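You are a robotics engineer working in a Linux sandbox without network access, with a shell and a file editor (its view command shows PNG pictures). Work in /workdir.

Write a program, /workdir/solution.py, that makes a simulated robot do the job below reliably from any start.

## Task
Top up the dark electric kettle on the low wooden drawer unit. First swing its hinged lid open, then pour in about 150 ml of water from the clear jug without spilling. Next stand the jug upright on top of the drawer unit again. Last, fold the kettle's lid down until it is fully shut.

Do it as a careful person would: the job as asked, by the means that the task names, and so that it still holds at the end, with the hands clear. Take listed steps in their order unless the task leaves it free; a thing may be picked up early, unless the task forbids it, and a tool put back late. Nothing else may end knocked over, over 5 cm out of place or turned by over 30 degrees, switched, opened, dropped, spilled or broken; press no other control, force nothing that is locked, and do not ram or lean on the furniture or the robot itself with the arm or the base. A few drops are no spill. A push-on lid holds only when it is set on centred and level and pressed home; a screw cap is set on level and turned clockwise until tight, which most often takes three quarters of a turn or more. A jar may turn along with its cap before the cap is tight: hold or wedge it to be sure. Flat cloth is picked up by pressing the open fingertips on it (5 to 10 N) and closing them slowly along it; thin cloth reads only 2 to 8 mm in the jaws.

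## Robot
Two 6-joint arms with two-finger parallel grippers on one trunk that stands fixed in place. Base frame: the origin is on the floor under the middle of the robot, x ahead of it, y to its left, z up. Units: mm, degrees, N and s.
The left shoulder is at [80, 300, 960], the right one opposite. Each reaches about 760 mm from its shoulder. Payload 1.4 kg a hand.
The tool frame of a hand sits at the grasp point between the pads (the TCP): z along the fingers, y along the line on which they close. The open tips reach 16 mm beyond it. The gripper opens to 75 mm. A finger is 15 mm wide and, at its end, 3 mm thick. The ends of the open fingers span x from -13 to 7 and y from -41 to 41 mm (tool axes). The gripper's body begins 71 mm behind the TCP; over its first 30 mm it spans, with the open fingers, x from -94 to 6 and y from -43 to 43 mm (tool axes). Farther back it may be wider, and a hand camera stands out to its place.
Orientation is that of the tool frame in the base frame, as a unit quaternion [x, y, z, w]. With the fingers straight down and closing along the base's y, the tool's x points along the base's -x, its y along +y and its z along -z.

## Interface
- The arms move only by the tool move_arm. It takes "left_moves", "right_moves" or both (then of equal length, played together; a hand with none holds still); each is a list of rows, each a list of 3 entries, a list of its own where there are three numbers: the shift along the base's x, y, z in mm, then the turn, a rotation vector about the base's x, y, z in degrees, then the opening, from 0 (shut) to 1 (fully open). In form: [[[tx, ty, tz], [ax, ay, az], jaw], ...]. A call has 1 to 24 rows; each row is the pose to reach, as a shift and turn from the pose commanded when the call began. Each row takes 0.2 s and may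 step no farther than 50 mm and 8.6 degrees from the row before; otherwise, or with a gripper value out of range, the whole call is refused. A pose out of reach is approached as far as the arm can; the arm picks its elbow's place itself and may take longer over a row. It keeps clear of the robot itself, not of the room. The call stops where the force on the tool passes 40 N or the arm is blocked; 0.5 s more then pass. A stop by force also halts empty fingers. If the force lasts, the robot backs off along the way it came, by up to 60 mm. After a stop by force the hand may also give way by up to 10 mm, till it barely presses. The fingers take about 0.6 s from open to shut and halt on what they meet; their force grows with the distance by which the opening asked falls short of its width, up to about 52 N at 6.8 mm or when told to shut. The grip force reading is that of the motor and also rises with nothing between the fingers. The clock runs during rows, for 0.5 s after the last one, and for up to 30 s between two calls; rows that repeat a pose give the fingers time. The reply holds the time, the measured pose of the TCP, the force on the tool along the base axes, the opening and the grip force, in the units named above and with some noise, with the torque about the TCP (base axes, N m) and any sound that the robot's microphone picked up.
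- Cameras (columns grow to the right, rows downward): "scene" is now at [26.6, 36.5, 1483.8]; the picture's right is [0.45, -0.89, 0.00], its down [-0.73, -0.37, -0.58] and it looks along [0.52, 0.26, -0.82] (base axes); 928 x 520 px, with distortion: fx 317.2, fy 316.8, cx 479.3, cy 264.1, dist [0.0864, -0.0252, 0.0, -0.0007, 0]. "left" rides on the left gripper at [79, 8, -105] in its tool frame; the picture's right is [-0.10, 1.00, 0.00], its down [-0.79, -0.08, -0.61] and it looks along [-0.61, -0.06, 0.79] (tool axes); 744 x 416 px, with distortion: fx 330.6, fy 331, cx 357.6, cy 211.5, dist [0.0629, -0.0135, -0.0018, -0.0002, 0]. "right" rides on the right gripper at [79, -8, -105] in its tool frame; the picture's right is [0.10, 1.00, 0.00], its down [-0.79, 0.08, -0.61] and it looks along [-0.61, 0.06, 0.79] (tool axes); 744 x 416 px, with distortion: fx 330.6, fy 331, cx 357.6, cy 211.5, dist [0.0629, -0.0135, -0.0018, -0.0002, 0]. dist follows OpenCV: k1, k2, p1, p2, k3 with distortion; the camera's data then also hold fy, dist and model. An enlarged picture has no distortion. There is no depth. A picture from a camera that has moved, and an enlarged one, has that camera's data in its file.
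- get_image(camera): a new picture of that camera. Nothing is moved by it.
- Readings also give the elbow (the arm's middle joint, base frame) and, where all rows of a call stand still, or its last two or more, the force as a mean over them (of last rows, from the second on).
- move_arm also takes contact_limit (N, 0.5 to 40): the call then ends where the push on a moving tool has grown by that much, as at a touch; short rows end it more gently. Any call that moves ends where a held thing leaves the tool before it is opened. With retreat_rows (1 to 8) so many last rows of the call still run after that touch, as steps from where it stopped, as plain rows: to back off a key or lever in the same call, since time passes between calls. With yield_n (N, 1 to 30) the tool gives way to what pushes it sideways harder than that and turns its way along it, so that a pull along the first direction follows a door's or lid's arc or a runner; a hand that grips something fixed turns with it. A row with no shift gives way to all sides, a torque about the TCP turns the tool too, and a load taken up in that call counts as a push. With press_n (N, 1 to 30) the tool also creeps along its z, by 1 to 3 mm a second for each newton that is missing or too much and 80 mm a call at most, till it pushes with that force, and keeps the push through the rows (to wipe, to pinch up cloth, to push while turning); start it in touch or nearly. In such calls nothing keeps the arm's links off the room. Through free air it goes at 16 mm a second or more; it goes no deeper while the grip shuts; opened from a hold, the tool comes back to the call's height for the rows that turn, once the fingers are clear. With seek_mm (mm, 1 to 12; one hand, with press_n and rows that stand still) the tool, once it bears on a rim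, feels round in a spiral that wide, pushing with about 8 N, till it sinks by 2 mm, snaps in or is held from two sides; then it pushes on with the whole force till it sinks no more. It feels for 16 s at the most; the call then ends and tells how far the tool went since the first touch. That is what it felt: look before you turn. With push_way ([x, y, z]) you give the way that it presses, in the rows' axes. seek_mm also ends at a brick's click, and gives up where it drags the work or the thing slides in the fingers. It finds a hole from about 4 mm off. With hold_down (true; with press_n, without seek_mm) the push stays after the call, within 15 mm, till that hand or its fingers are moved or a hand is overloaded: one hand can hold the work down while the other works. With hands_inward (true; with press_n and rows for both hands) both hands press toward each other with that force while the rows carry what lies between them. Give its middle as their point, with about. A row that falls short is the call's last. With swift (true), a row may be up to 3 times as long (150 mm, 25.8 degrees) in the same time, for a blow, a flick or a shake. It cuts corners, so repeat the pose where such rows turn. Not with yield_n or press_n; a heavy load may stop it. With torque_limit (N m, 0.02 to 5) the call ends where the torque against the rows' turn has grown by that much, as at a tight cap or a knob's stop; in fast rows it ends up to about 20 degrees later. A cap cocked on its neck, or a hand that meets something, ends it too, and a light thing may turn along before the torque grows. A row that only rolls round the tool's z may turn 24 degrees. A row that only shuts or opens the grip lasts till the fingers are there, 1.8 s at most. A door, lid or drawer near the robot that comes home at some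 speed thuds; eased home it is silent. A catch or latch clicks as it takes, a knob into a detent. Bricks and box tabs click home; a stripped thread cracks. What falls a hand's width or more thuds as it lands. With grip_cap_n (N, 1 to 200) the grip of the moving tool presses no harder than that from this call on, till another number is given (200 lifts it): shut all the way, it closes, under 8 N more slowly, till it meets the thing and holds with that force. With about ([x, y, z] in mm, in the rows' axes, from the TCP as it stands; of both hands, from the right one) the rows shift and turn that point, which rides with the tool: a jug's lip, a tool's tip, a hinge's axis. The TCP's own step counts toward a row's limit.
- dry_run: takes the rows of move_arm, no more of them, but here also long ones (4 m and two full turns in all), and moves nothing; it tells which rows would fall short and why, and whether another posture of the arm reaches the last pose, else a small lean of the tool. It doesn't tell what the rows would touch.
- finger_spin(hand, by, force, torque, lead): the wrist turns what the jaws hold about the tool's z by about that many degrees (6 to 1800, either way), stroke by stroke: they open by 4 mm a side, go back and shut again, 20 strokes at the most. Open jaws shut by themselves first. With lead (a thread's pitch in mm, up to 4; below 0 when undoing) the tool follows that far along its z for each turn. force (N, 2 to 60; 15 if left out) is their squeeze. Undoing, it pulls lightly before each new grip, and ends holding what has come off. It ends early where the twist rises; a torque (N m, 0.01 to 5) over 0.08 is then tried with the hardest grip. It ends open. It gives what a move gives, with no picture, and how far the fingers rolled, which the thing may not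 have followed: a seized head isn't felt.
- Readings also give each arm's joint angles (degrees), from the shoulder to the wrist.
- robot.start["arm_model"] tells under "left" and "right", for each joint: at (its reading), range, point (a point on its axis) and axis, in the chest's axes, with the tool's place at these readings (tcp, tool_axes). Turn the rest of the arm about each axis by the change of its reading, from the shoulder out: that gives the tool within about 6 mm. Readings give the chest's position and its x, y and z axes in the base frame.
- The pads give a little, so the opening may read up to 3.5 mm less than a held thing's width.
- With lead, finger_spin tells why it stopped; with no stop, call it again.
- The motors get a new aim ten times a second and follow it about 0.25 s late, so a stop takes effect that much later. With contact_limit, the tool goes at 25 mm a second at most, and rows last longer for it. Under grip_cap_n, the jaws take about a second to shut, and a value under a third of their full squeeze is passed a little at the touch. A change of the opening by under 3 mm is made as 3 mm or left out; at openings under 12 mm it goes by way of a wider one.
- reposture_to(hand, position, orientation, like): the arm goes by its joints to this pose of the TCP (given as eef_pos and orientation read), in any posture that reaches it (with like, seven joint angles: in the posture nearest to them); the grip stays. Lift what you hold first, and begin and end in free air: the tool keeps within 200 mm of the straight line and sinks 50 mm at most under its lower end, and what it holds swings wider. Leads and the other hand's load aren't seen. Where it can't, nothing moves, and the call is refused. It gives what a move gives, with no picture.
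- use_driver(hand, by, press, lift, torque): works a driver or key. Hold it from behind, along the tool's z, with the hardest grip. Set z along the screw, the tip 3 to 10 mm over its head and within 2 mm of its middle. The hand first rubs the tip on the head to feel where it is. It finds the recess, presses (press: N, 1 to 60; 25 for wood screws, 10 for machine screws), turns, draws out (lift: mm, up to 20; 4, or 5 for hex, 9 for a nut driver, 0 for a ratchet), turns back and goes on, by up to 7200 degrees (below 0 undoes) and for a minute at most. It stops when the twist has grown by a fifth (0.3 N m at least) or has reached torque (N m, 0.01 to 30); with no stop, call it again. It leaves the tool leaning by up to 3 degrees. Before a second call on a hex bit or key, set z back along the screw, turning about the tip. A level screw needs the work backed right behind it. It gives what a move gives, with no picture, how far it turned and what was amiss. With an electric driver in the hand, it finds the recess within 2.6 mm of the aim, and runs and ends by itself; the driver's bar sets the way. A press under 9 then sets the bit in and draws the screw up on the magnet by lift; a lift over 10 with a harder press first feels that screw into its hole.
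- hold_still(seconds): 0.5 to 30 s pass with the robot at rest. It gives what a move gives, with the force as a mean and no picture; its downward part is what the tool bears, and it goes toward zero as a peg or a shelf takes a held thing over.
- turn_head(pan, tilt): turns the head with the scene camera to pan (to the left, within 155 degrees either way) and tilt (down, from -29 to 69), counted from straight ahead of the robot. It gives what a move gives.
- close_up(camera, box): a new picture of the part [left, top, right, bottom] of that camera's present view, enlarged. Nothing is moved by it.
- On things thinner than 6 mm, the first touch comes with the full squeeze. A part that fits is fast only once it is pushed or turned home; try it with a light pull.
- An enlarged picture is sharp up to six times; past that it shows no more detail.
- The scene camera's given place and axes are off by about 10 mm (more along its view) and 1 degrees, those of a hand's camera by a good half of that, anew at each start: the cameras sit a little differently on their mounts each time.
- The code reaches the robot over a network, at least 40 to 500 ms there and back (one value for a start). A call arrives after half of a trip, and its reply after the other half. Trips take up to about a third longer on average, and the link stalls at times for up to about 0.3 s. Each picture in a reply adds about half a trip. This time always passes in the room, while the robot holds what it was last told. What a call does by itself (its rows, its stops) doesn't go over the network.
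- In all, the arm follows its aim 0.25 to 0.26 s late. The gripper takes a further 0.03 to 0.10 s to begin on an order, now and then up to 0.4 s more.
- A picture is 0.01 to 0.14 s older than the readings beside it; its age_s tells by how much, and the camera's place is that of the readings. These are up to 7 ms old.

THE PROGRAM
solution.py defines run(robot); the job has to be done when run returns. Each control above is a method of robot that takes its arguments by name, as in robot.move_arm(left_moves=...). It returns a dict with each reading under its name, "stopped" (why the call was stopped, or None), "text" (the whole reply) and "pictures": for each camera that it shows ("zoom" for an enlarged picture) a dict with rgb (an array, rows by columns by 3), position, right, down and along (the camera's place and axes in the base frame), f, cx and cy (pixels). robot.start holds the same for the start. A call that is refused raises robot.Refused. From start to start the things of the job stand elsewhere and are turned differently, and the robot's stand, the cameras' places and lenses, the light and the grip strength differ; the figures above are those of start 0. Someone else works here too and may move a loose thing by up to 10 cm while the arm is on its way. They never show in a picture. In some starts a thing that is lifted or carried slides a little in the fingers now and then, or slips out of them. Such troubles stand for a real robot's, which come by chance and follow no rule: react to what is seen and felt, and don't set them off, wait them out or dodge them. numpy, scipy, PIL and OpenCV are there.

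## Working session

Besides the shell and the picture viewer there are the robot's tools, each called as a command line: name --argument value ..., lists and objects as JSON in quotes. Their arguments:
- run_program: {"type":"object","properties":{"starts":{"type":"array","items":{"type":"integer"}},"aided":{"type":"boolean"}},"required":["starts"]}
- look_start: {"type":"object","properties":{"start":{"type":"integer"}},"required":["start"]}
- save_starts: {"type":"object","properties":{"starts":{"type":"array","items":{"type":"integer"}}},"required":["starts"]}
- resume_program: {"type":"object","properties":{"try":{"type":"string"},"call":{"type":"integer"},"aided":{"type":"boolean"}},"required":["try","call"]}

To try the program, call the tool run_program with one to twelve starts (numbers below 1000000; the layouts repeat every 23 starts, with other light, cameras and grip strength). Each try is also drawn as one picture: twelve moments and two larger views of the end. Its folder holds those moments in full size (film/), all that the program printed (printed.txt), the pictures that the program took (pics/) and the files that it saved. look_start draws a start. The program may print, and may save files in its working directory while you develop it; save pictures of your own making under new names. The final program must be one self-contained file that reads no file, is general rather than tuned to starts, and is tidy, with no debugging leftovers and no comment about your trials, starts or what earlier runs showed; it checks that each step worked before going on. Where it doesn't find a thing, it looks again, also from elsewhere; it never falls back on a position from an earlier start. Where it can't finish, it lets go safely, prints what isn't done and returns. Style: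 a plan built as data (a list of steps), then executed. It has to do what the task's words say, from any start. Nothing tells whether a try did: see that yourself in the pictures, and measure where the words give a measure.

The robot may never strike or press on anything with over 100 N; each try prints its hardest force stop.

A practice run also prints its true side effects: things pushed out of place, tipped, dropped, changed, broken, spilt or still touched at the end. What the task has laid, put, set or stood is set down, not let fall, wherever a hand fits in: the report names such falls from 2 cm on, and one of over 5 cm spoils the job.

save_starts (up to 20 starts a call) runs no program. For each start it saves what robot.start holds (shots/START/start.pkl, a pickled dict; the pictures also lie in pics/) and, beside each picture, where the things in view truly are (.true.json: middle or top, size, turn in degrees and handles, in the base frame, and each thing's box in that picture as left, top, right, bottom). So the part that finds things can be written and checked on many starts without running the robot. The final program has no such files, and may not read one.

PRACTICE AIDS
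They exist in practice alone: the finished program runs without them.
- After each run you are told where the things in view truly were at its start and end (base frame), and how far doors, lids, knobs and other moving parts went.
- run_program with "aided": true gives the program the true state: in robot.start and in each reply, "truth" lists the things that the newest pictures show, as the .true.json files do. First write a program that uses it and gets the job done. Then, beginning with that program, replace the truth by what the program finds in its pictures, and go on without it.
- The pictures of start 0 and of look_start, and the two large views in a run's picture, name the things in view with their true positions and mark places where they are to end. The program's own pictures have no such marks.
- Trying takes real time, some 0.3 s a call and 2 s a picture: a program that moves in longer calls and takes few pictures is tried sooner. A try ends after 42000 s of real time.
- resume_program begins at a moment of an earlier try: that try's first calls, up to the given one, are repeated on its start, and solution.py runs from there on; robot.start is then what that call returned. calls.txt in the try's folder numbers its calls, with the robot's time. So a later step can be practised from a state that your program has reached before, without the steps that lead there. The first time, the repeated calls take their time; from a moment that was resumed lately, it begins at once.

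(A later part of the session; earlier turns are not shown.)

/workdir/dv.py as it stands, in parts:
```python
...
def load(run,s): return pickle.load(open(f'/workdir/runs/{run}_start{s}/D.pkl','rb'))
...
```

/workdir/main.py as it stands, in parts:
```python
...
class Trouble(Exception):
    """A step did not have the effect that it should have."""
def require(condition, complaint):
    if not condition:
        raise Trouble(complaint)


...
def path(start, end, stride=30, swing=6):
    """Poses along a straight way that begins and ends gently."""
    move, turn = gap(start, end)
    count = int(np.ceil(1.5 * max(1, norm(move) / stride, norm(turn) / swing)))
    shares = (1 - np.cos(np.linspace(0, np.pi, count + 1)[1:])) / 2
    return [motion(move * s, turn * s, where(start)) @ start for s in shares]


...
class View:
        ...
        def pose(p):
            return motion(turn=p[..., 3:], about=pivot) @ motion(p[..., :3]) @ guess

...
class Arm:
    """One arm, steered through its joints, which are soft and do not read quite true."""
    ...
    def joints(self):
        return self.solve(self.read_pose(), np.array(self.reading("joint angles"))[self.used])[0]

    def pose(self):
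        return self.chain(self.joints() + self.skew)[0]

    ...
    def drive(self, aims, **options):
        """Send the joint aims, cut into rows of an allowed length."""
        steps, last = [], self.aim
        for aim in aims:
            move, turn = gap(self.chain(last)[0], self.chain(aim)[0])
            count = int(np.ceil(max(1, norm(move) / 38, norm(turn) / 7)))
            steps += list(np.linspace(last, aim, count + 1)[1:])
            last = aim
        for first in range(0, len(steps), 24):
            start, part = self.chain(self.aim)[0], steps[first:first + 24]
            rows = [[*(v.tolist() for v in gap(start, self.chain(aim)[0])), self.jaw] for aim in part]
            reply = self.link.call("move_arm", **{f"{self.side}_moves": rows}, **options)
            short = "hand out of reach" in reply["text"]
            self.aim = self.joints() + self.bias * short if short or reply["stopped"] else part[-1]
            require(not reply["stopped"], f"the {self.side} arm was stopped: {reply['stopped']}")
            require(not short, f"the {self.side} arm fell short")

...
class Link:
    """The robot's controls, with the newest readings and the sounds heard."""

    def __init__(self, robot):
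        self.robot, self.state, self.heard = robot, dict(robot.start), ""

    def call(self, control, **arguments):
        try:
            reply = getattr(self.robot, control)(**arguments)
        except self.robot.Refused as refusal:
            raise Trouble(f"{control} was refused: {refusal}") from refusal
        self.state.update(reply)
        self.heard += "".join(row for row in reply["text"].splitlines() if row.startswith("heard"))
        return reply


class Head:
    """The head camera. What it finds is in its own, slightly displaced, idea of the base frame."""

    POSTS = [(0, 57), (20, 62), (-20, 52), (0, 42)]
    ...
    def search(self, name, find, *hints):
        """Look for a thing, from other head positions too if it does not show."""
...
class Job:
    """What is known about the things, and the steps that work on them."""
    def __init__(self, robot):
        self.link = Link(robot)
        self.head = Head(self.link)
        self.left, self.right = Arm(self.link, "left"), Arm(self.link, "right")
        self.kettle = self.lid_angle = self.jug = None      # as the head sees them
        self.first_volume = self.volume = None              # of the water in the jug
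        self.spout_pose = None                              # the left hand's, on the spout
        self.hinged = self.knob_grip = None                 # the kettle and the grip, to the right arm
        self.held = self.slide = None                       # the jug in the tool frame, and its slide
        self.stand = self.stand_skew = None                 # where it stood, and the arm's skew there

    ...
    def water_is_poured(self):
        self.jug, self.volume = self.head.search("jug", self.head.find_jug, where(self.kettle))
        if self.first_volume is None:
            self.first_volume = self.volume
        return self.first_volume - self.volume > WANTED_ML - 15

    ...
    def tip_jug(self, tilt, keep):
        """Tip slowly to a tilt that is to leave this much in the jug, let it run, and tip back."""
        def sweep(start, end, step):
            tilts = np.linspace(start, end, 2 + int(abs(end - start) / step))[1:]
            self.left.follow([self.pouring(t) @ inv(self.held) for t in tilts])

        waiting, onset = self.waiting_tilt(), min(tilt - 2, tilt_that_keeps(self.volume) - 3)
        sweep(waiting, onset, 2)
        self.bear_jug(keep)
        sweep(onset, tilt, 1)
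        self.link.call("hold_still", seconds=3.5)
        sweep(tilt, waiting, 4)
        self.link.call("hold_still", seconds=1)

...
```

```bash
cd /workdir && python sl.py 034 70; python sl.py 036; for r in 038_start76 034_start70 038_start42; do echo $r; grep -B9 '<< unlatch' runs/$r/log.txt | cut -c1-125 | head -7; done; for r in 036_start110 038_start110 036_start103 034_start42 038_start42 038_start134; do echo $r; grep -m1 -B4 -A6 '>> lift_jug' runs/$r/log.txt | grep -v 'look\|<<\|>>' | sed 's/| lid.* J \(.*\)   est/J \1 est/' | cut -c1-200; done
```

```text
70: (lid -0.1/-0.0) K.39 K.41 k.54 L.55 k.74 pop16 (lid 84.6/84.4) [V258.3 .49] j.37 j.26 j.30 j.30 j.23 j.24 j.30 <tilt 66.0/65> j.30 [V144.6 .30] <tilt 69.2/69> j.27 [V107.1 .21] j.25 j.27 slidez1.5r-1.2 [V110.5 .45] (lid 84.5/84.3) k.87 k.82 press16 (lid -0.2/-0.0)
103: (lid -0.3/-0.0) K.38 K.38 k.59 L.48 k.64 pop9 (lid 84.7/85.0) [V205.7 .60] j.35 j.20 j.25 j.24 j.19 j.25 j.24 <tilt 71.7/72> j.25 [V75.4 .16] <tilt 75.0/76> j.23 [V45.2 .12] j.17 j.24 slidez0.4r-1.0 [V51.8 .51] (lid 84.6/84.9) k.66 k.63 press14 (lid -0.2/-0.0)
110: (lid 0.2/-0.0) K.42 K.40 k.67 L.63 k.55 pop6 (lid 82.8/83.6) [V277.4 .49] j.42 j.27 j.27 j.27 
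      !![lift_jug] the left arm was stopped: stopped in row 9 (left hand): the held th
      [V264.6 .35] j.31 j.21 j.24 j.26 j.22 j.28 j.26 <tilt 65.0/65> j.26 [V153.2 .31] <tilt 67.2/67> j.26 [V128.6 .29] j.22 j.25 slidez1.3r-2.3 [V130.2 .45] (lid 82.6/83.4) k.69 k.59 
      !![grip_knob] the fingers missed the lid's knob
      (lid 1.2/2.6) k.69 L.63 k.56 press12 (lid 0.1/-0.0)
111: (lid 0.1/-0.0) K.41 K.44 k.70 L.55 k.72 pop7 (lid 82.3/85.0) [V244.2 .45] j.42 j.28 j.32 j.33 j.21 j.23 j.28 <tilt 67.3/67> j.26 [V123.8 .33] <tilt 70.4/70> j.29 [V90.0 .29] j.27 j.29 slidez2.1r-5.6 [V93.7 .39] (lid 82.4/84.9) k.67 k.67 press18 (lid 0.0/-0.0)
038_start76
   #36 t49.6 r n2 P 530.8 57.0 874.3 F 0.6 0.1 -8.1 w14.3 | lid 0.2 K 586.0 4.0 719.0 t0 y-40.0 J 431.0 117.0 660.0 t0 y40.0
   #37 t50.7 r n2 P 531.2 57.1 875.3 F 1.4 -0.5 -12.2 w14.3 | lid 0.2 K 586.0 4.0 719.0 t0 y-40.0 J 431.0 117.0 660.0 t0 y40.
   #38 t51.7 r n2 P 531.1 57.0 875.9 F 2.5 1.2 -13.2 w14.3 | lid 0.3 K 586.0 4.0 719.0 t0 y-40.0 J 431.0 117.0 660.0 t0 y40.0
   #39 t52.7 r n2 P 530.6 63.3 891.9 F -1.7 -3.5 -9.4 w14.6 | lid 8.6 K 585.0 7.0 723.0 t3 y-40.0 J 431.0 117.0 660.0 t0 y40.
   #40 t54.2 r n4 P 532.6 57.2 886.0 F -1.7 -2.1 -0.9 w14.1 | lid 8.4 K 586.0 4.0 720.0 t1 y-40.0 J 431.0 117.0 660.0 t0 y40.
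   #41 t55.5 r n3 P 535.9 50.9 894.3 F -2.2 -1.3 -3.5 w14.3 | lid 13.8 K 586.0 4.0 720.0 t1 y-40.0 J 431.0 117.0 660.0 t0 y40
   #42 t57.3 l n6 P 496.6 77.1 824.3 F 0.2 -0.5 -3.5 w0.0 | lid 13.8 K 586.0 4.0 720.0 t1 y-40.0 J 431.0 117.0 660.0 t0 y40.0
034_start70
   #38 t54.0 r n2 P 567.6 15.7 863.7 F -0.1 -0.8 -13.0 w14.3 | lid 0.2 K 621.0 -32.0 720.0 t1 y-40.0 J 459.0 77.0 660.0 t0 y-
   #39 t55.1 r n2 P 567.8 15.7 863.9 F 0.2 -1.4 -12.6 w14.3 | lid 0.2 K 621.0 -32.0 720.0 t1 y-40.0 J 459.0 77.0 660.0 t0 y-1
   #40 t56.3 r n2 P 568.0 15.6 864.6 F -0.2 -0.9 -13.5 w14.3 | lid 0.3 K 621.0 -32.0 720.0 t1 y-40.0 J 459.0 77.0 660.0 t0 y-
   #41 t57.5 r n2 P 572.6 19.9 899.7 F -2.6 -3.7 -9.0 w16.0 | lid 18.9 K 620.0 -28.0 723.0 t3 y-41.0 J 459.0 77.0 660.0 t0 y-
   #42 t59.0 r n4 P 571.7 18.6 895.8 F -2.1 -1.9 -1.2 w15.8 | lid 19.3 K 619.0 -28.0 723.0 t3 y-41.0 J 459.0 77.0 660.0 t0 y-
   #43 t60.4 r n3 P 574.5 8.2 885.3 F -9.0 -1.7 2.8 w14.4 | lid 14.6 K 621.0 -32.0 720.0 t1 y-41.0 J 459.0 77.0 660.0 t0 y-13
   #44 t62.4 l n6 P 527.8 39.0 833.5 F -1.7 -0.1 0.4 w0.0 | lid 14.6 K 621.0 -32.0 720.0 t1 y-41.0 J 459.0 77.0 660.0 t0 y-13
038_start42
   #32 t54.6 r n2 P 576.8 13.3 843.2 F 0.0 -1.5 -4.8 w14.6 | lid 0.2 K 622.0 -31.0 720.0 t1 y-38.0 J 441.0 64.0 660.0 t0 y-13
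   #33 t56.0 r n2 P 576.9 14.2 843.5 F -2.8 -1.8 -4.9 w14.3 | lid 0.2 K 622.0 -31.0 719.0 t1 y-38.0 J 441.0 64.0 660.0 t0 y-1
   #34 t57.3 r n2 P 576.9 14.0 849.2 F -2.1 -2.7 -3.0 w14.3 | lid 3.2 K 622.0 -31.0 720.0 t1 y-38.0 J 441.0 64.0 660.0 t0 y-1
   #35 t58.6 r n2 P 577.7 13.8 851.8 F -2.7 -2.0 -4.4 w14.6 | lid 4.4 K 622.0 -31.0 720.0 t1 y-38.0 J 441.0 64.0 660.0 t0 y-1
   #36 t60.3 r n4 P 577.5 13.1 850.6 F -3.0 -2.6 -2.0 w14.6 | lid 4.5 K 622.0 -31.0 720.0 t1 y-38.0 J 441.0 64.0 660.0 t0 y-1
   #37 t62.1 r n4 P 583.8 8.0 869.3 F -5.9 -2.1 -0.5 w14.6 | lid 15.3 K 622.0 -31.0 720.0 t1 y-38.0 J 441.0 64.0 660.0 t0 y-1
   #38 t64.3 l n6 P 534.7 39.4 819.6 F -0.8 0.6 0.1 w0.0 | lid 15.3 K 622.0 -31.0 720.0 t1 y-38.0 J 441.0 64.0 660.0 t0 y-136
036_start110
   #57 t97.3 l n7 P 397.6 127.9 704.7 F -2.0 1.2 3.7 w6.0 | lid 83.6 K 551.0 -31.0 719.0 t1 y-38.0 J 380.0 77.0 662.0 t2 y-145.0
   fit held_jug_shape sc 0.27 slide 1.3 -1.1 -0.2 -1.8 1.9
   #59 t100.3 l n7 P 414.0 116.0 739.5 F -0.5 -0.1 -6.4 w6.0 J 396.0 67.0 694.0 t1 y-145.0 est J 404.0 78.7 697.1 t1.5
   fit held_jug_shape sc 0.27 slide 1.2 -1.2 -0.1 -1.9 1.8
   #61 t104.0 l n18 P 427.0 109.6 857.5 F -0.6 -0.3 -0.5 w0.0 J 401.0 128.0 660.0 t0 y-159.0 stopped in row 9 (left hand): the held thing left the tool; the commanded pose is now the measured one est 
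!! the left arm was stopped: stopped in row 9 (left hand): the held thing left the tool; the commanded pose is now the measured one
038_start110
   #61 t106.0 l n7 P 403.4 125.3 703.8 F -1.5 0.9 2.9 w5.5 | lid 83.4 K 552.0 -30.0 719.0 t0 y-35.0 J 384.0 72.0 663.0 t3 y-142.0
   fit held_jug_shape sc 0.27 slide 1.1 -0.4 1.5 0.1 2.8
   #63 t109.0 l n7 P 421.8 113.1 740.8 F -0.2 0.8 -6.7 w5.5 J 402.0 63.0 695.0 t2 y-142.0 est J 406.3 79.9 696.3 t1.3
   fit held_jug_shape sc 0.26 slide 1.1 -1.2 0.9 0.3 3.0
   #65 t114.3 l n18 P 411.3 120.0 951.3 F 2.3 -1.3 -5.5 w5.5 J 392.0 71.0 904.0 t2 y-142.0 est J 396.9 86.8 906.2 t1.6
   fit held_jug_shape sc 0.23 slide 0.9 -1.5 0.7 0.6 2.8
036_start103
   #64 t103.9 l n7 P 380.2 123.1 690.3 F -0.6 -0.2 2.4 w6.1 | lid 85.0 K 550.0 -32.0 720.0 t1 y-40.0 J 391.0 93.0 661.0 t3 y50.0
   fit held_jug_shape sc 0.25 slide 0.5 -1.1 1.1 2.6 2.8
   #66 t106.6 l n6 P 400.1 114.4 726.8 F 0.9 1.1 -5.7 w6.1 J 412.0 87.0 697.0 t3 y50.0 est J 402.8 76.4 690.3 t1.2
   fit held_jug_shape sc 0.24 slide 1.4 -0.2 1.5 2.6 2.5
   #68 t111.7 l n18 P 392.0 122.9 936.7 F -0.6 0.0 -6.5 w5.4 J 406.0 93.0 906.0 t7 y51.0 est J 393.8 85.9 900.4 t1.2
   fit held_jug_shape sc 0.19 slide 0.8 -1.0 0.7 -0.8 2.4
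034_start42
   #64 t116.3 l n7 P 455.4 125.1 689.3 F -2.6 2.0 3.2 w6.2 | lid 85.0 K 622.0 -31.0 719.0 t1 y-37.0 J 440.0 63.0 662.0 t2 y-136.0
   fit held_jug_shape sc 0.35 slide 1.2 -0.2 1.6 0.6 2.4
   #66 t119.6 l n7 P 472.6 116.4 723.0 F -0.8 0.9 -6.2 w6.2 J 457.0 56.0 692.0 t1 y-136.0 est J 483.8 68.8 690.5 t0.6
   fit held_jug_shape sc 0.34 slide 1.3 -0.2 1.7 0.5 2.4
   #68 t125.1 l n18 P 463.5 123.5 934.0 F -0.3 0.2 -8.2 w6.2 J 448.0 61.0 903.0 t2 y-136.0 est J 474.8 75.9 901.8 t1.0
   fit held_jug_shape sc 0.26 slide 1.0 -0.6 1.5 0.6 2.4
038_start42
   #64 t121.3 l n7 P 457.0 124.5 688.3 F 1.3 -2.1 -0.2 w6.2 | lid 85.0 K 623.0 -31.0 719.0 t1 y-36.0 J 442.0 62.0 662.0 t2 y-135.0
   fit held_jug_shape sc 0.34 slide 1.4 0.1 2.8 0.6 2.8
   #66 t124.4 l n6 P 478.3 114.4 730.3 F 0.2 0.2 -4.5 w4.0 J 471.0 50.0 683.0 t3 y-127.0 est J 489.3 65.3 699.4 t1.9
   fit held_jug_shape sc 0.31 slide -1.4 -2.1 -15.7 0.6 2.8
!! the jug has slid in the fingers
038_start134
   #57 t94.3 l n7 P 456.0 129.4 692.2 F -3.7 2.5 4.5 w5.6 | lid 84.9 K 622.0 -31.0 719.0 t0 y-38.0 J 441.0 66.0 662.0 t2 y-136.0
   fit held_jug_shape sc 0.25 slide 0.5 0.3 -1.0 0.5 2.1
   #59 t97.2 l n7 P 472.2 122.1 727.4 F -3.5 3.5 -3.9 w3.4 J 463.0 58.0 677.0 t1 y-127.0 est J 484.8 76.1 693.3 t0.5
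   fit held_jug_shape sc 0.26 slide -1.5 -1.2 -16.6 -0.2 0.4
!! the jug has slid in the fingers
```

```bash
cd /workdir && cat > n9.py <<'E'
import glob,re,os,numpy as np
for d in sorted(glob.glob('runs/0[23]*_start*')):
    if int(d[5:8])<25 or not os.path.exists(d+'/log.txt'): continue
    T=open(d+'/log.txt').read().split('\n')
    for i,x in enumerate(T):
        if not x.startswith('>> lift_jug'): continue
        j=i
        while not T[j].strip().startswith('#'): j-=1
        rows=[T[j]];k=i+1;sl=[]
        sl.append([t for t in T[j:i] if 'slide' in t])
        while not T[k].startswith(('<<','!!')):
            if T[k].strip().startswith('#'): rows.append(T[k])
            if 'slide' in T[k]: sl.append([T[k]])
            k+=1
        bad=T[k].startswith('!!')
        w=[re.search(r' w(\S+)',r).group(1) for r in rows]
        e=k
        while e<len(T)-1 and not T[e].startswith('>> stand_jug') and not T[e].startswith('>> clear'): e+=1
        while not T[e].strip().startswith('#'): e-=1
        m=re.search(r' J (\S+) (\S+) (\S+) t(\d+) y(\S+)',rows[0]);p=re.search(r' P (\S+) (\S+) (\S+)',rows[0])
        ys=[re.search(r' J \S+ \S+ \S+ t(\d+) y(\S+)',r) for r in rows]
        V=re.search(r' V (\S+)',T[i-1])
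        print(d[5:8],'%3s'%d[14:],'L%2d'%(int(d[14:])%23),'BAD' if bad else '   ','V',V and V.group(1)[:3],'w',*w,'end',re.search(r' w(\S+)',T[e]).group(1),'t/y',*['%s/%s'%(y.group(1),y.group(2)[:-2]) for y in ys if y],'z',*[s[0].split()[7] for s in sl if s])
E
python n9.py
```

```text
025   1 L 1     V 208 w 5.5 5.5 5.5 end 5.5 t/y 2/-139 1/-139 1/-139 z
025   1 L 1     V 207 w 5.3 5.3 5.3 end 5.3 t/y 3/-134 2/-134 1/-134 z
025   1 L 1     V 206 w 5.7 5.5 5.3 end 5.3 t/y 2/-137 3/-135 1/-135 z
025   1 L 1     V 207 w 5.5 4.0 4.0 end 4.0 t/y 2/-135 4/-127 1/-127 z
025   3 L 3     V 269 w 6.5 6.5 6.5 end 6.1 t/y 1/-131 1/-130 1/-131 z
025   4 L 4     V 249 w 5.2 5.2 5.2 end 4.8 t/y 2/53 2/53 2/53 z
025   5 L 5     V 214 w 5.6 5.6 5.4 end 5.3 t/y 1/-135 2/-134 2/-135 z
025   6 L 6     V 233 w 6.1 6.1 6.1 end 5.9 t/y 0/-144 1/-143 2/-143 z
025   7 L 7     V 272 w 5.0 5.0 5.0 end 4.6 t/y 1/43 2/43 2/43 z
026   1 L 1     V 207 w 5.9 5.9 5.9 end 5.5 t/y 1/-139 1/-139 1/-138 z 2.9 3.0 2.8
026  10 L10     V 244 w 5.4 4.2 4.2 end 3.9 t/y 2/35 1/40 1/40 z 0.0 0.0 0.0
026   9 L 9     V 267 w 5.7 5.7 5.7 end 5.5 t/y 4/-142 3/-142 3/-142 z 3.3 3.7 3.4
027  10 L10     V 244 w 5.4 5.4 5.4 end 5.1 t/y 2/36 2/36 3/36 z 1.3 1.6 1.5
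027  11 L11     V 209 w 5.0 5.0 5.0 end 5.0 t/y 3/44 2/44 2/44 z 0.7 0.4 0.9
027  12 L12     V 243 w 5.0 5.0 5.0 end 4.7 t/y 3/47 3/48 3/47 z 1.3 1.6 1.1
027   8 L 8 BAD V 255 w 5.5 3.2 end 3.2 t/y 2/-140 2/-130 z 1.8 -16.6
027   8 L 8 BAD V 253 w 5.5 3.0 end 3.0 t/y 1/-132 2/-121 z 1.8 -17.6
027   8 L 8     V 254 w 5.3 5.3 5.3 end 4.4 t/y 2/-120 1/-120 2/-120 z 0.1 -0.1 0.3
029  39 L16     V 221 w 5.5 5.5 5.5 end 5.2 t/y 6/-134 4/-134 4/-134 z 4.0 4.0 3.6
029  39 L16     V 90. w 5.0 5.0 5.0 end 4.5 t/y 3/-132 1/-132 1/-132 z 0.6 0.7 1.2
029  40 L17     V 232 w 5.9 5.9 5.9 end 5.7 t/y 3/-149 3/-149 4/-149 z 2.2 2.1 2.6
029  41 L18     V 211 w 5.9 5.9 5.9 end 5.5 t/y 1/-145 2/-144 2/-144 z -0.1 0.0 0.6
029  42 L19 BAD V 267 w 5.3 5.3 0.0 end 0.0 t/y 3/-132 3/-132 86/-33 z 2.7 2.6
029  43 L20     V 215 w 5.5 5.5 5.5 end 5.2 t/y 3/-126 3/-125 4/-126 z 1.9 3.2 2.4
029  44 L21     V 282 w 4.9 4.9 4.9 end 4.3 t/y 3/48 2/48 2/48 z 2.5 2.3 2.6
029  45 L22     V 265 w 5.3 5.3 5.0 end 4.6 t/y 3/-128 2/-128 2/-128 z 1.9 2.1 1.9
030  28 L 5     V 245 w 6.8 6.8 6.8 end 6.5 t/y 2/-132 1/-132 3/-132 z -0.3 1.5 -0.7
030  31 L 8     V 277 w 6.8 6.8 6.8 end 6.5 t/y 3/-138 4/-138 5/-138 z 1.7 1.9 1.2
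030  35 L12     V 212 w 6.3 6.3 6.3 end 6.3 t/y 4/51 1/51 1/51 z 3.6 3.6 3.4
030  35 L12 BAD V 211 w 6.9 6.9 6.9 end 6.9 t/y 2/50 0/50 1/50 z 1.4 1.6 1.6
030  35 L12     V 211 w 7.2 7.2 7.2 end 6.9 t/y 1/49 1/49 1/49 z 3.1 3.2 3.0
030  35 L12     V 81. w 6.0 6.0 6.0 end 5.7 t/y 2/49 3/49 3/49 z 0.0 0.2 -0.5
030  42 L19 BAD V 268 w 7.8 7.8 0.0 end 0.0 t/y 3/-137 4/-137 94/-140 z 2.4 3.4
032  47 L 1     V 219 w 6.5 6.5 6.5 end 6.1 t/y 2/-141 2/-140 2/-141 z 0.7 1.1 0.7
032  49 L 3     V 268 w 6.8 6.8 6.8 end 5.9 t/y 2/-127 3/-127 3/-127 z 4.5 4.7 4.3
032  50 L 4     V 204 w 5.9 5.9 5.9 end 5.9 t/y 3/54 2/54 2/54 z 4.0 4.3 4.4
032  51 L 5     V 213 w 5.8 5.8 5.8 end 5.5 t/y 3/-136 2/-135 2/-135 z 0.3 0.4 0.7
032  53 L 7     V 268 w 6.2 5.9 5.9 end 5.9 t/y 2/37 2/37 2/37 z 2.6 2.7 2.5
032  58 L12     V 235 w 5.7 5.7 5.7 end 4.9 t/y 3/47 3/47 3/47 z 2.4 2.9 2.6
032  65 L19     V 268 w 6.0 6.0 6.0 end 5.5 t/y 3/-134 2/-134 2/-134 z 2.5 2.7 2.4
032  66 L20     V 253 w 6.3 6.3 6.3 end 5.9 t/y 3/-130 3/-129 3/-129 z 3.6 4.4 4.0
033  65 L19     V 268 w 6.2 6.2 6.0 end 5.8 t/y 4/-135 2/-135 2/-135 z 4.9 5.2 5.3
033  66 L20     V 253 w 6.7 6.7 6.7 end 6.3 t/y 3/-128 4/-127 4/-128 z 5.2 5.3 5.2
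033  70 L 1     V 257 w 6.6 6.6 6.6 end 6.3 t/y 2/-141 2/-141 2/-141 z 3.4 3.6 3.6
033  76 L 7     V 265 w 5.7 5.7 5.7 end 5.7 t/y 1/43 2/43 2/42 z 1.8 1.8 1.3
033  76 L 7     V 264 w 5.5 5.5 5.5 end 5.3 t/y 2/44 1/44 2/44 z 0.4 -0.0 -0.2
033  88 L19     V 238 w 6.9 6.9 6.9 end 5.8 t/y 1/-137 2/-137 3/-137 z 4.0 4.2 3.8
033  89 L20     V 231 w 5.2 5.2 5.2 end 5.2 t/y 3/-127 2/-127 2/-128 z 0.9 1.2 0.7
034  42 L19     V 268 w 6.2 6.2 6.2 end 5.9 t/y 2/-136 1/-136 2/-136 z 1.6 1.7 1.5
034  70 L 1     V 258 w 6.2 6.2 6.2 end 6.0 t/y 2/-143 2/-143 2/-143 z 1.2 1.5 1.2
034  74 L 5     V 269 w 6.5 6.5 5.8 end 4.8 t/y 2/-138 2/-138 5/-136 z 2.5 3.1 2.2
034  76 L 7     V 264 w 5.7 5.7 5.7 end 5.6 t/y 1/43 1/43 2/43 z 0.7 1.2 1.0
034  81 L12     V 226 w 5.3 5.3 5.3 end 5.0 t/y 2/44 2/45 2/45 z 0.4 0.7 1.3
034  89 L20     V 233 w 5.6 5.6 5.6 end 4.9 t/y 4/-125 3/-125 3/-125 z 4.4 4.4 4.0
036 103 L11     V 205 w 6.1 6.1 5.4 end 5.3 t/y 3/50 3/50 7/51 z 1.1 1.5 0.7
036 110 L18 BAD V 277 w 6.0 6.0 0.0 end 0.0 t/y 2/-145 1/-145 0/-159 z -0.2 -0.1
036 110 L18     V 264 w 5.5 5.5 5.5 end 4.8 t/y 3/-159 2/-159 3/-159 z 0.2 1.3 0.6
036 111 L19     V 244 w 6.3 6.3 6.3 end 4.4 t/y 2/-135 2/-135 3/-136 z 4.6 5.2 5.2
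038 103 L11     V 206 w 6.1 6.1 6.1 end 6.0 t/y 3/51 3/51 3/51 z 3.5 3.5 4.0
038 110 L18     V 276 w 5.5 5.5 5.5 end 5.2 t/y 3/-142 2/-142 2/-142 z 1.5 0.9 0.7
038 111 L19     V 244 w 6.3 6.3 6.3 end 5.9 t/y 1/-137 2/-137 2/-137 z 3.0 3.3 3.3
038 134 L19 BAD V 262 w 5.6 3.4 end 3.4 t/y 2/-136 1/-127 z -1.0 -16.6
038 134 L19     V 261 w 5.5 5.5 5.5 end 5.0 t/y 1/-127 0/-127 0/-127 z -1.5 -1.4 -1.5
038  41 L18     V 209 w 6.3 6.3 6.3 end 6.1 t/y 1/-147 2/-147 2/-147 z 2.0 2.2 1.9
038  42 L19 BAD V 268 w 6.2 4.0 end 4.0 t/y 2/-135 3/-127 z 2.8 -15.7
038  42 L19     V 266 w 5.9 5.9 5.9 end 5.0 t/y 3/-127 1/-127 1/-128 z 0.9 1.1 0.6
038  65 L19     V 267 w 5.5 5.5 5.5 end 5.3 t/y 3/-133 1/-133 1/-133 z 2.5 2.5 2.2
038  70 L 1     V 257 w 6.3 6.3 6.3 end 6.2 t/y 3/-145 2/-145 2/-145 z -0.6 -0.4 -0.7
038  76 L 7     V 264 w 5.5 5.5 5.5 end 5.3 t/y 2/42 1/42 2/42 z 0.8 1.0 1.5
038  89 L20     V 232 w 5.9 5.9 5.9 end 5.6 t/y 2/-130 2/-129 2/-129 z 2.0 2.2 1.8
```

```bash
cd /workdir && for r in 038_start42 038_start134 036_start111 034_start74 038_start110; do echo $r; grep 'held_jug\|>> \(pour\|stand\|bring\|lift\)' runs/$r/log.txt | awk '/>>/{printf "%s: ",$2;next}{printf "(%s %s) ",$8,$9}'; echo; done; grep -il 'grip_force\|grip force' runs/*/printed.txt runs/*/log.txt 2>/dev/null | head; cat runs/031_start42/printed.txt | head; grep -A14 '>> lift_jug' runs/031_start42/log.txt | cut -c1-170 | head -30; grep -h 'stopped in' runs/0[23]*/log.txt runs/035*/printed.txt | grep -o 'l n[0-9]* P [-0-9. ]*\|stopped in row [0-9]* (left'
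```

```text
038_start42
(2.8 0.6) lift_jug: (-15.7 0.6) (-15.6 0.5) (-15.6 0.6) (0.9 0.3) lift_jug: (1.1 0.3) (0.6 0.5) bring_jug_to_kettle: (1.1 0.3) pour: (1.4 0.1) (0.8 -2.3) (0.8 -6.8) stand_jug_down: (0.5 -5.9) (0.8 -5.8) 
038_start134
(-1.0 0.5) lift_jug: (-16.6 -0.2) (-16.5 -0.3) (-16.8 -0.5) (-1.5 -0.2) lift_jug: (-1.4 -0.3) (-1.5 -0.2) bring_jug_to_kettle: (-1.9 -0.2) pour: (-1.5 -0.4) (-1.8 -2.0) (-1.7 -2.2) stand_jug_down: (-1.7 -2.1) (-2.3 -7.0) 
036_start111
(4.6 1.5) lift_jug: (5.2 1.2) (5.2 1.0) bring_jug_to_kettle: (4.4 -1.4) pour: (4.6 -1.3) (4.8 -1.7) (2.2 -5.2) stand_jug_down: (1.9 -4.9) (2.1 -5.6) 
034_start74
(2.5 0.4) lift_jug: (3.1 0.6) (2.2 -1.9) bring_jug_to_kettle: (0.6 -5.0) pour: (1.3 -4.4) (0.7 -7.7) (0.5 -7.8) stand_jug_down: (0.6 -8.6) (-1.5 -9.3) 
038_start110
(1.5 0.1) lift_jug: (0.9 0.3) (0.7 0.6) bring_jug_to_kettle: (1.1 0.2) pour: (1.2 0.0) (0.9 0.1) (1.2 -0.2) stand_jug_down: (1.6 0.0) (1.1 0.1) 
runs/003_start0/printed.txt
runs/003_start3/printed.txt
runs/004_start0/printed.txt
runs/019_start0/printed.txt
l n18 P 344.0 110.8 873.8 
stopped in row 10 (left
stopped in row 10 (left
l n8 P 462.2 135.6 851.9 
stopped in row 1 (left
l n9 P 414.6 114.5 839.7 
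stopped in row 8 (left
l n4 P 498.1 116.8 751.2 
stopped in row 4 (left
l n18 P 465.3 125.9 878.5 
stopped in row 11 (left
stopped in row 11 (left
l n18 P 470.1 121.8 808.6 
stopped in row 8 (left
stopped in row 8 (left
l n18 P 427.0 109.6 857.5 
stopped in row 9 (left
stopped in row 9 (left
stopped in row 6 (left
stopped in row 10 (left
stopped in row 7 (left
```

```bash
cd /workdir && grep -h 'stopped in' runs/*/log.txt runs/*/printed.txt | sed 's/.*stopped in row [0-9]*//' | cut -c1-170 | sed 's/est J.*//;s/[0-9][0-9.]*/N/g' | sort | uniq -c; grep -l 'right hand): ' runs/*/log.txt runs/*/printed.txt; for r in 026 027 029 030 032 033 034 036 038; do python sl.py $r 2>/dev/null| grep -o '^[0-9]*:\|pop[0-9-]*' | tr '\n' ' '; done; echo; python sl.py 033 70
```

```text
      1  (left hand): the force on the tool changed  []
      1  (left hand): the force on the tool changed by as muc lid=-N K=[N, -N, N] J=[[N, N, N], N, N] []
      2  (left hand): the force on the tool changed by as much as was asked; the commanded pose now lies on the row's line, as far along as the tool got
      2  (left hand): the force on the tool changed by as much as was asked; the commanded pose now lies on the row's line, as far along as the tool got lid=-N K=[N, -N,
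      1  (left hand): the force on the tool passed its limit at N N (the readings are from after the stop); the commanded pose is now the measured one
      8  (left hand): the held thing left the tool; the commanded pose is now the measured one
      3  (left hand): the held thing left the tool; the commanded pose is now the measured one   
      7  (left hand): the held thing left the tool; the commanded pose is now the measured one.
      3  (left hand): the held thing tN
      2  (right hand): the arm was blocked (hand on something outside); the commanded pose is now the measured one
      1  (right hand): the force on the tool changed []
      1  (right hand): the force on the tool changed by as muc lid=-N K=[N, -N, N] J=[[N, N, N], N, N] []
      4  (right hand): the held thing left the tool; the commanded pose is now the measured one
      2  (right hand): the held thing left the tool; the commanded pose is now the measured one.
runs/033_start88/log.txt
runs/038_start70/log.txt
runs/007_start0/printed.txt
runs/008_start0/printed.txt
runs/012_start0/printed.txt
runs/033_start88/printed.txt
runs/038_start70/printed.txt
1: pop6 8: 9: pop5 10: pop8 11: 12: 8: pop5 10: pop7 11: pop12 12: pop8 39: pop9 40: pop11 41: pop5 42: pop8 43: pop7 44: pop5 45: pop7 28: pop10 31: pop9 35: pop12 42: pop7 47: pop13 49: pop5 50: pop10 51: pop5 53: pop10 58: pop7 65: pop7 66: pop10 65: pop7 66: pop8 70: pop16 76: pop12 88: pop8 89: pop5 42: pop8 70: pop16 74: pop7 76: pop13 81: pop8 89: pop5 103: pop9 110: pop6 111: pop7 41: pop7 42: pop9 65: pop7 70: 76: pop13 89: pop5 103: pop8 110: pop9 111: pop6 134: pop5 
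70: (lid -0.3/-0.0) K.38 K.40 k.60 L.59 k.71 
      !![unlatch_lid] the lid's catch did not give
      (lid 0.1/-0.0) K.43 K.39 k.70 L.58 k.72 
      !![unlatch_lid] the lid's catch did not give
      (lid 0.1/-0.0) K.42 K.38 k.70 L.62 k.74 
      !![unlatch_lid] the lid's catch did not give
      (lid 0.2/-0.0) K.42 K.37 k.67 L.61 k.73 
      !![unlatch_lid] the lid's catch did not give
      (lid 0.1/-0.0) K.41 K.38 k.68 L.65 k.76 pop16 (lid 83.4/82.3) [V257.6 .49] j.29 j.29 j.22 j.22 j.25 <tilt 66.2/66> j.24 [V122.7 .20] <tilt 68.5/68> j.25 [V110.4 .19] j.22 j.27 slidez3.8r-0.3 [V119.3 .46] (lid 84.9/82.1) 
      !![grip_knob] the right arm fell short
      (lid 84.7/82.1) k.68 k.75 
      !![grip_knob] the fingers missed the lid's knob
      
      !![clear_hands] the right arm fell short
      
      !![clear_hands] the right arm fell short
      
      !![clear_hands] the right arm fell short
     
```

```bash
cd /workdir && grep -B6 -A7 'held thing left' runs/033_start88/log.txt | cut -c1-140 | head -22; echo; sed -n '/>> grip_knob/,/>> clear_hands/p' runs/038_start70/log.txt | head -26 | cut -c1-120
```

```text
>> lower_lid #122
   #123 t198.9 r n7 P 646.0 -77.1 937.1 F 3.7 0.5 -0.5 w14.3 | lid 83.2 K 621.0 -32.0 720.0 t1 y-40.0 J 468.0 51.0 660.0 t0 y-130.0
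   #124 t203.6 r n20 P 560.2 -8.2 853.4 F -4.6 -4.5 5.6 w14.0 | lid 6.3 K 621.0 -32.0 720.0 t1 y-41.0 J 468.0 51.0 660.0 t0 y-130.0
<< lower_lid None lid 82.2 V 86.2 offL 21.9 7.4 2.2 offR -2.6 -4.0 10.5 skew -2.3 -2.5 -0.8 |  lid 6.3 K 621.0 -32.0 720.0 t1 y-41.0 J 468.0
>> press_lid_home #124
   #125 t204.6 r n2 P 559.3 -8.8 852.1 F 2.8 0.6 0.0 w14.0 | lid 5.7 K 621.0 -32.0 720.0 t1 y-41.0 J 468.0 51.0 660.0 t0 y-130.0
   #126 t206.2 r n2 P 559.0 -10.7 848.8 F -0.4 0.7 -0.4 w0.0 | lid 2.6 K 621.0 -32.0 720.0 t1 y-41.0 J 468.0 51.0 660.0 t0 y-130.0 stopped i
!! the right arm was stopped: stopped in row 2 (right hand): the held thing left the tool; the commanded pose is now the measured one
>> clear_hands #126
   #127 t208.0 r n6 P 557.6 -11.2 846.7 F -0.8 -0.3 -0.9 w0.0 | lid 2.6 K 621.0 -32.0 720.0 t1 y-41.0 J 468.0 51.0 660.0 t0 y-130.0
   #128 t210.0 r n7 P 509.3 -74.1 888.0 F 4.9 1.2 -3.9 w0.0 | lid 2.6 K 621.0 -32.0 720.0 t1 y-41.0 J 468.0 51.0 660.0 t0 y-130.0
   #129 t215.1 r n22 P 354.8 -300.8 939.6 F -0.9 -0.4 0.1 w74.3 | lid 2.6 K 621.0 -32.0 720.0 t1 y-41.0 J 468.0 51.0 660.0 t0 y-130.0
<< clear_hands None lid 82.2 V 86.2 offL 21.9 7.4 2.2 offR -2.6 -4.0 10.5 skew -2.3 -2.5 -0.8 |  lid 2.6 K 621.0 -32.0 720.0 t1 y-41.0 J 468
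>> lid_is_shut #129
   fit round_parts sc 0.46 move 7.5 5.5 -6.0 turn -0.4 0.4 -0.0

>> grip_knob #9
   #10 t20.6 r n19 P 516.8 -78.0 909.7 F -4.1 -1.6 0.5 w75.0 | lid -0.0 K 621.0 -32.0 719.0 t0 y-40.0 J 459.0 77.0 660.0
   look #11 right
   look #12 right
   knob sc 0.54 shift -15.0 0.0 1.8
   fit lid_shape sc 0.55 move 3.1 4.3 -3.5 turn 2.9 2.3 -0.9
   #13 t23.8 r n6 P 550.3 -10.8 898.9 F -2.0 -0.9 1.1 w41.0 | lid -0.0 K 621.0 -32.0 719.0 t0 y-40.0 J 459.0 77.0 660.0 
   look #14 right
   knob sc 0.74 shift -4.2 0.0 -1.2
   range -0.3 2.1 -0.0 q 24.6 34.3 105.6 -26.7 66.5 -10.2 bias 0.0 0.0 0.0 0.0 0.0 0.0
   #15 t26.5 r n7 P 565.2 15.8 858.2 F -4.8 -2.8 2.6 w41.0 | lid -0.0 K 621.0 -32.0 719.0 t0 y-40.0 J 459.0 77.0 660.0 t
   #16 t28.0 r n4 P 566.4 17.9 854.0 F 2.0 0.6 1.8 w41.0 | lid -0.0 K 621.0 -32.0 719.0 t0 y-40.0 J 459.0 77.0 660.0 t0 
   #17 t30.4 r n7 P 568.1 17.8 856.0 F 1.1 1.9 2.0 w14.8 | lid -0.0 K 621.0 -32.0 720.0 t0 y-40.0 J 459.0 77.0 660.0 t0 
<< grip_knob None lid -0.3 V None offL -4.5 18.8 -8.8 offR -10.8 15.8 -0.4 skew 1.6 3.6 3.3 |  lid -0.0 K 621.0 -32.0 72
>> unlatch_lid #17
   #18 t32.0 l n4 P 527.7 36.7 844.9 F -4.1 2.3 1.8 w0.0 | lid -0.0 K 621.0 -32.0 720.0 t0 y-40.0 J 459.0 77.0 660.0 t0 
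   #19 t33.1 l n2 P 530.4 37.9 845.2 F -4.5 1.0 1.9 w0.0 | lid -0.0 K 621.0 -32.0 720.0 t0 y-40.0 J 459.0 77.0 660.0 t0 
   #20 t34.7 l n4 P 531.3 37.1 835.9 F -0.9 1.2 2.5 w0.0 | lid -0.0 K 621.0 -32.0 720.0 t0 y-40.0 J 459.0 77.0 660.0 t0 
   #21 t35.9 l n2 P 530.2 37.9 833.6 F -2.4 0.8 2.7 w0.0 | lid -0.0 K 621.0 -32.0 720.0 t0 y-40.0 J 459.0 77.0 660.0 t0 
   #22 t37.0 l n2 P 530.2 39.2 832.2 F 2.1 0.3 6.0 w0.0 | lid -0.0 K 621.0 -32.0 720.0 t0 y-40.0 J 459.0 77.0 660.0 t0 y
   #23 t38.2 l n2 P 529.0 40.0 830.0 F 0.9 -0.2 8.6 w0.0 | lid -0.0 K 621.0 -32.0 720.0 t0 y-40.0 J 459.0 77.0 660.0 t0 
   #24 t39.3 l n2 P 527.3 39.2 827.7 F 0.7 0.6 13.0 w0.0 | lid -0.0 K 621.0 -32.0 720.0 t1 y-40.0 J 459.0 77.0 660.0 t0 
   #25 t40.5 l n2 P 527.0 40.6 825.7 F -0.9 -0.6 16.3 w0.0 | lid -0.0 K 621.0 -32.0 720.0 t1 y-40.0 J 459.0 77.0 660.0 t
   #26 t41.6 r n2 P 568.0 18.1 857.9 F 3.1 1.8 -4.7 w14.4 | lid 0.0 K 621.0 -32.0 720.0 t1 y-40.0 J 459.0 77.0 660.0 t0 
   #27 t42.8 r n2 P 568.1 18.2 858.2 F 0.5 0.7 -5.3 w14.4 | lid 0.0 K 621.0 -32.0 720.0 t1 y-40.0 J 459.0 77.0 660.0 t0 
   #28 t44.0 r n2 P 568.1 18.6 858.7 F 5.2 1.7 -6.0 w14.3 | lid 0.0 K 621.0 -32.0 720.0 t1 y-40.0 J 459.0 77.0 660.0 t0 
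```

```bash
cd /workdir && python - <<'E'
s=open('main.py').read()
def rep(a,b):
    global s
    assert s.count(a)==1,a
    s=s.replace(a,b)
rep('''            self.aim = self.joints() + self.bias * short if short or reply["stopped"] else part[-1]
            require(not reply["stopped"], f"the {self.side} arm was stopped: {reply['stopped']}")
''','''            self.aim = self.joints() + self.bias if short else part[-1]
''')
rep('''    """The robot's controls, with the newest readings and the sounds heard."""
''','''    """The robot's controls and arms, with the newest readings and the sounds heard."""
''')
rep('''        self.robot, self.state, self.heard = robot, dict(robot.start), ""
''','''        self.robot, self.state, self.heard = robot, dict(robot.start), ""
        self.arms = Arm(self, "left"), Arm(self, "right")
''')
rep('''if row.startswith("heard"))
        return reply
''','''if row.startswith("heard"))
        if reply.get("stopped"):    # a stop leaves both arms aiming at where they are
            for arm in self.arms:
                arm.aim = arm.joints()
            raise Trouble(f"{control} {reply['stopped']}")
        return reply
''')
rep('''        self.left, self.right = Arm(self.link, "left"), Arm(self.link, "right")
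''','''        self.left, self.right = self.link.arms
''')
rep('''        self.first_volume = self.volume = None              # of the water in the jug
''','''        self.first_volume = self.volume = None              # in the jug: before the pour, and now
        self.pour_begun = False
''')
rep('''        if self.first_volume is None:
''','''        if not self.pour_begun:
''')
rep('''        sweep(waiting, onset, 2)
''','''        sweep(waiting, onset, 2)
        self.pour_begun = True
''')
open('main.py','w').write(s)
E
cp main.py solution.py; cp main.py cand039.py; python -m pyflakes solution.py 2>&1 | head; python - <<'E'
import pickle,glob,solution as S
class R:
    start=pickle.load(open(glob.glob('/workdir/shots/*/start.pkl')[0],'rb'))
j=S.Job(R);print(j.left.side,j.right.pose()[:3,3])
E
```

```text
python3.13: No module named pyflakes
left [ 397.10021728 -297.59993188  884.50041007]
```

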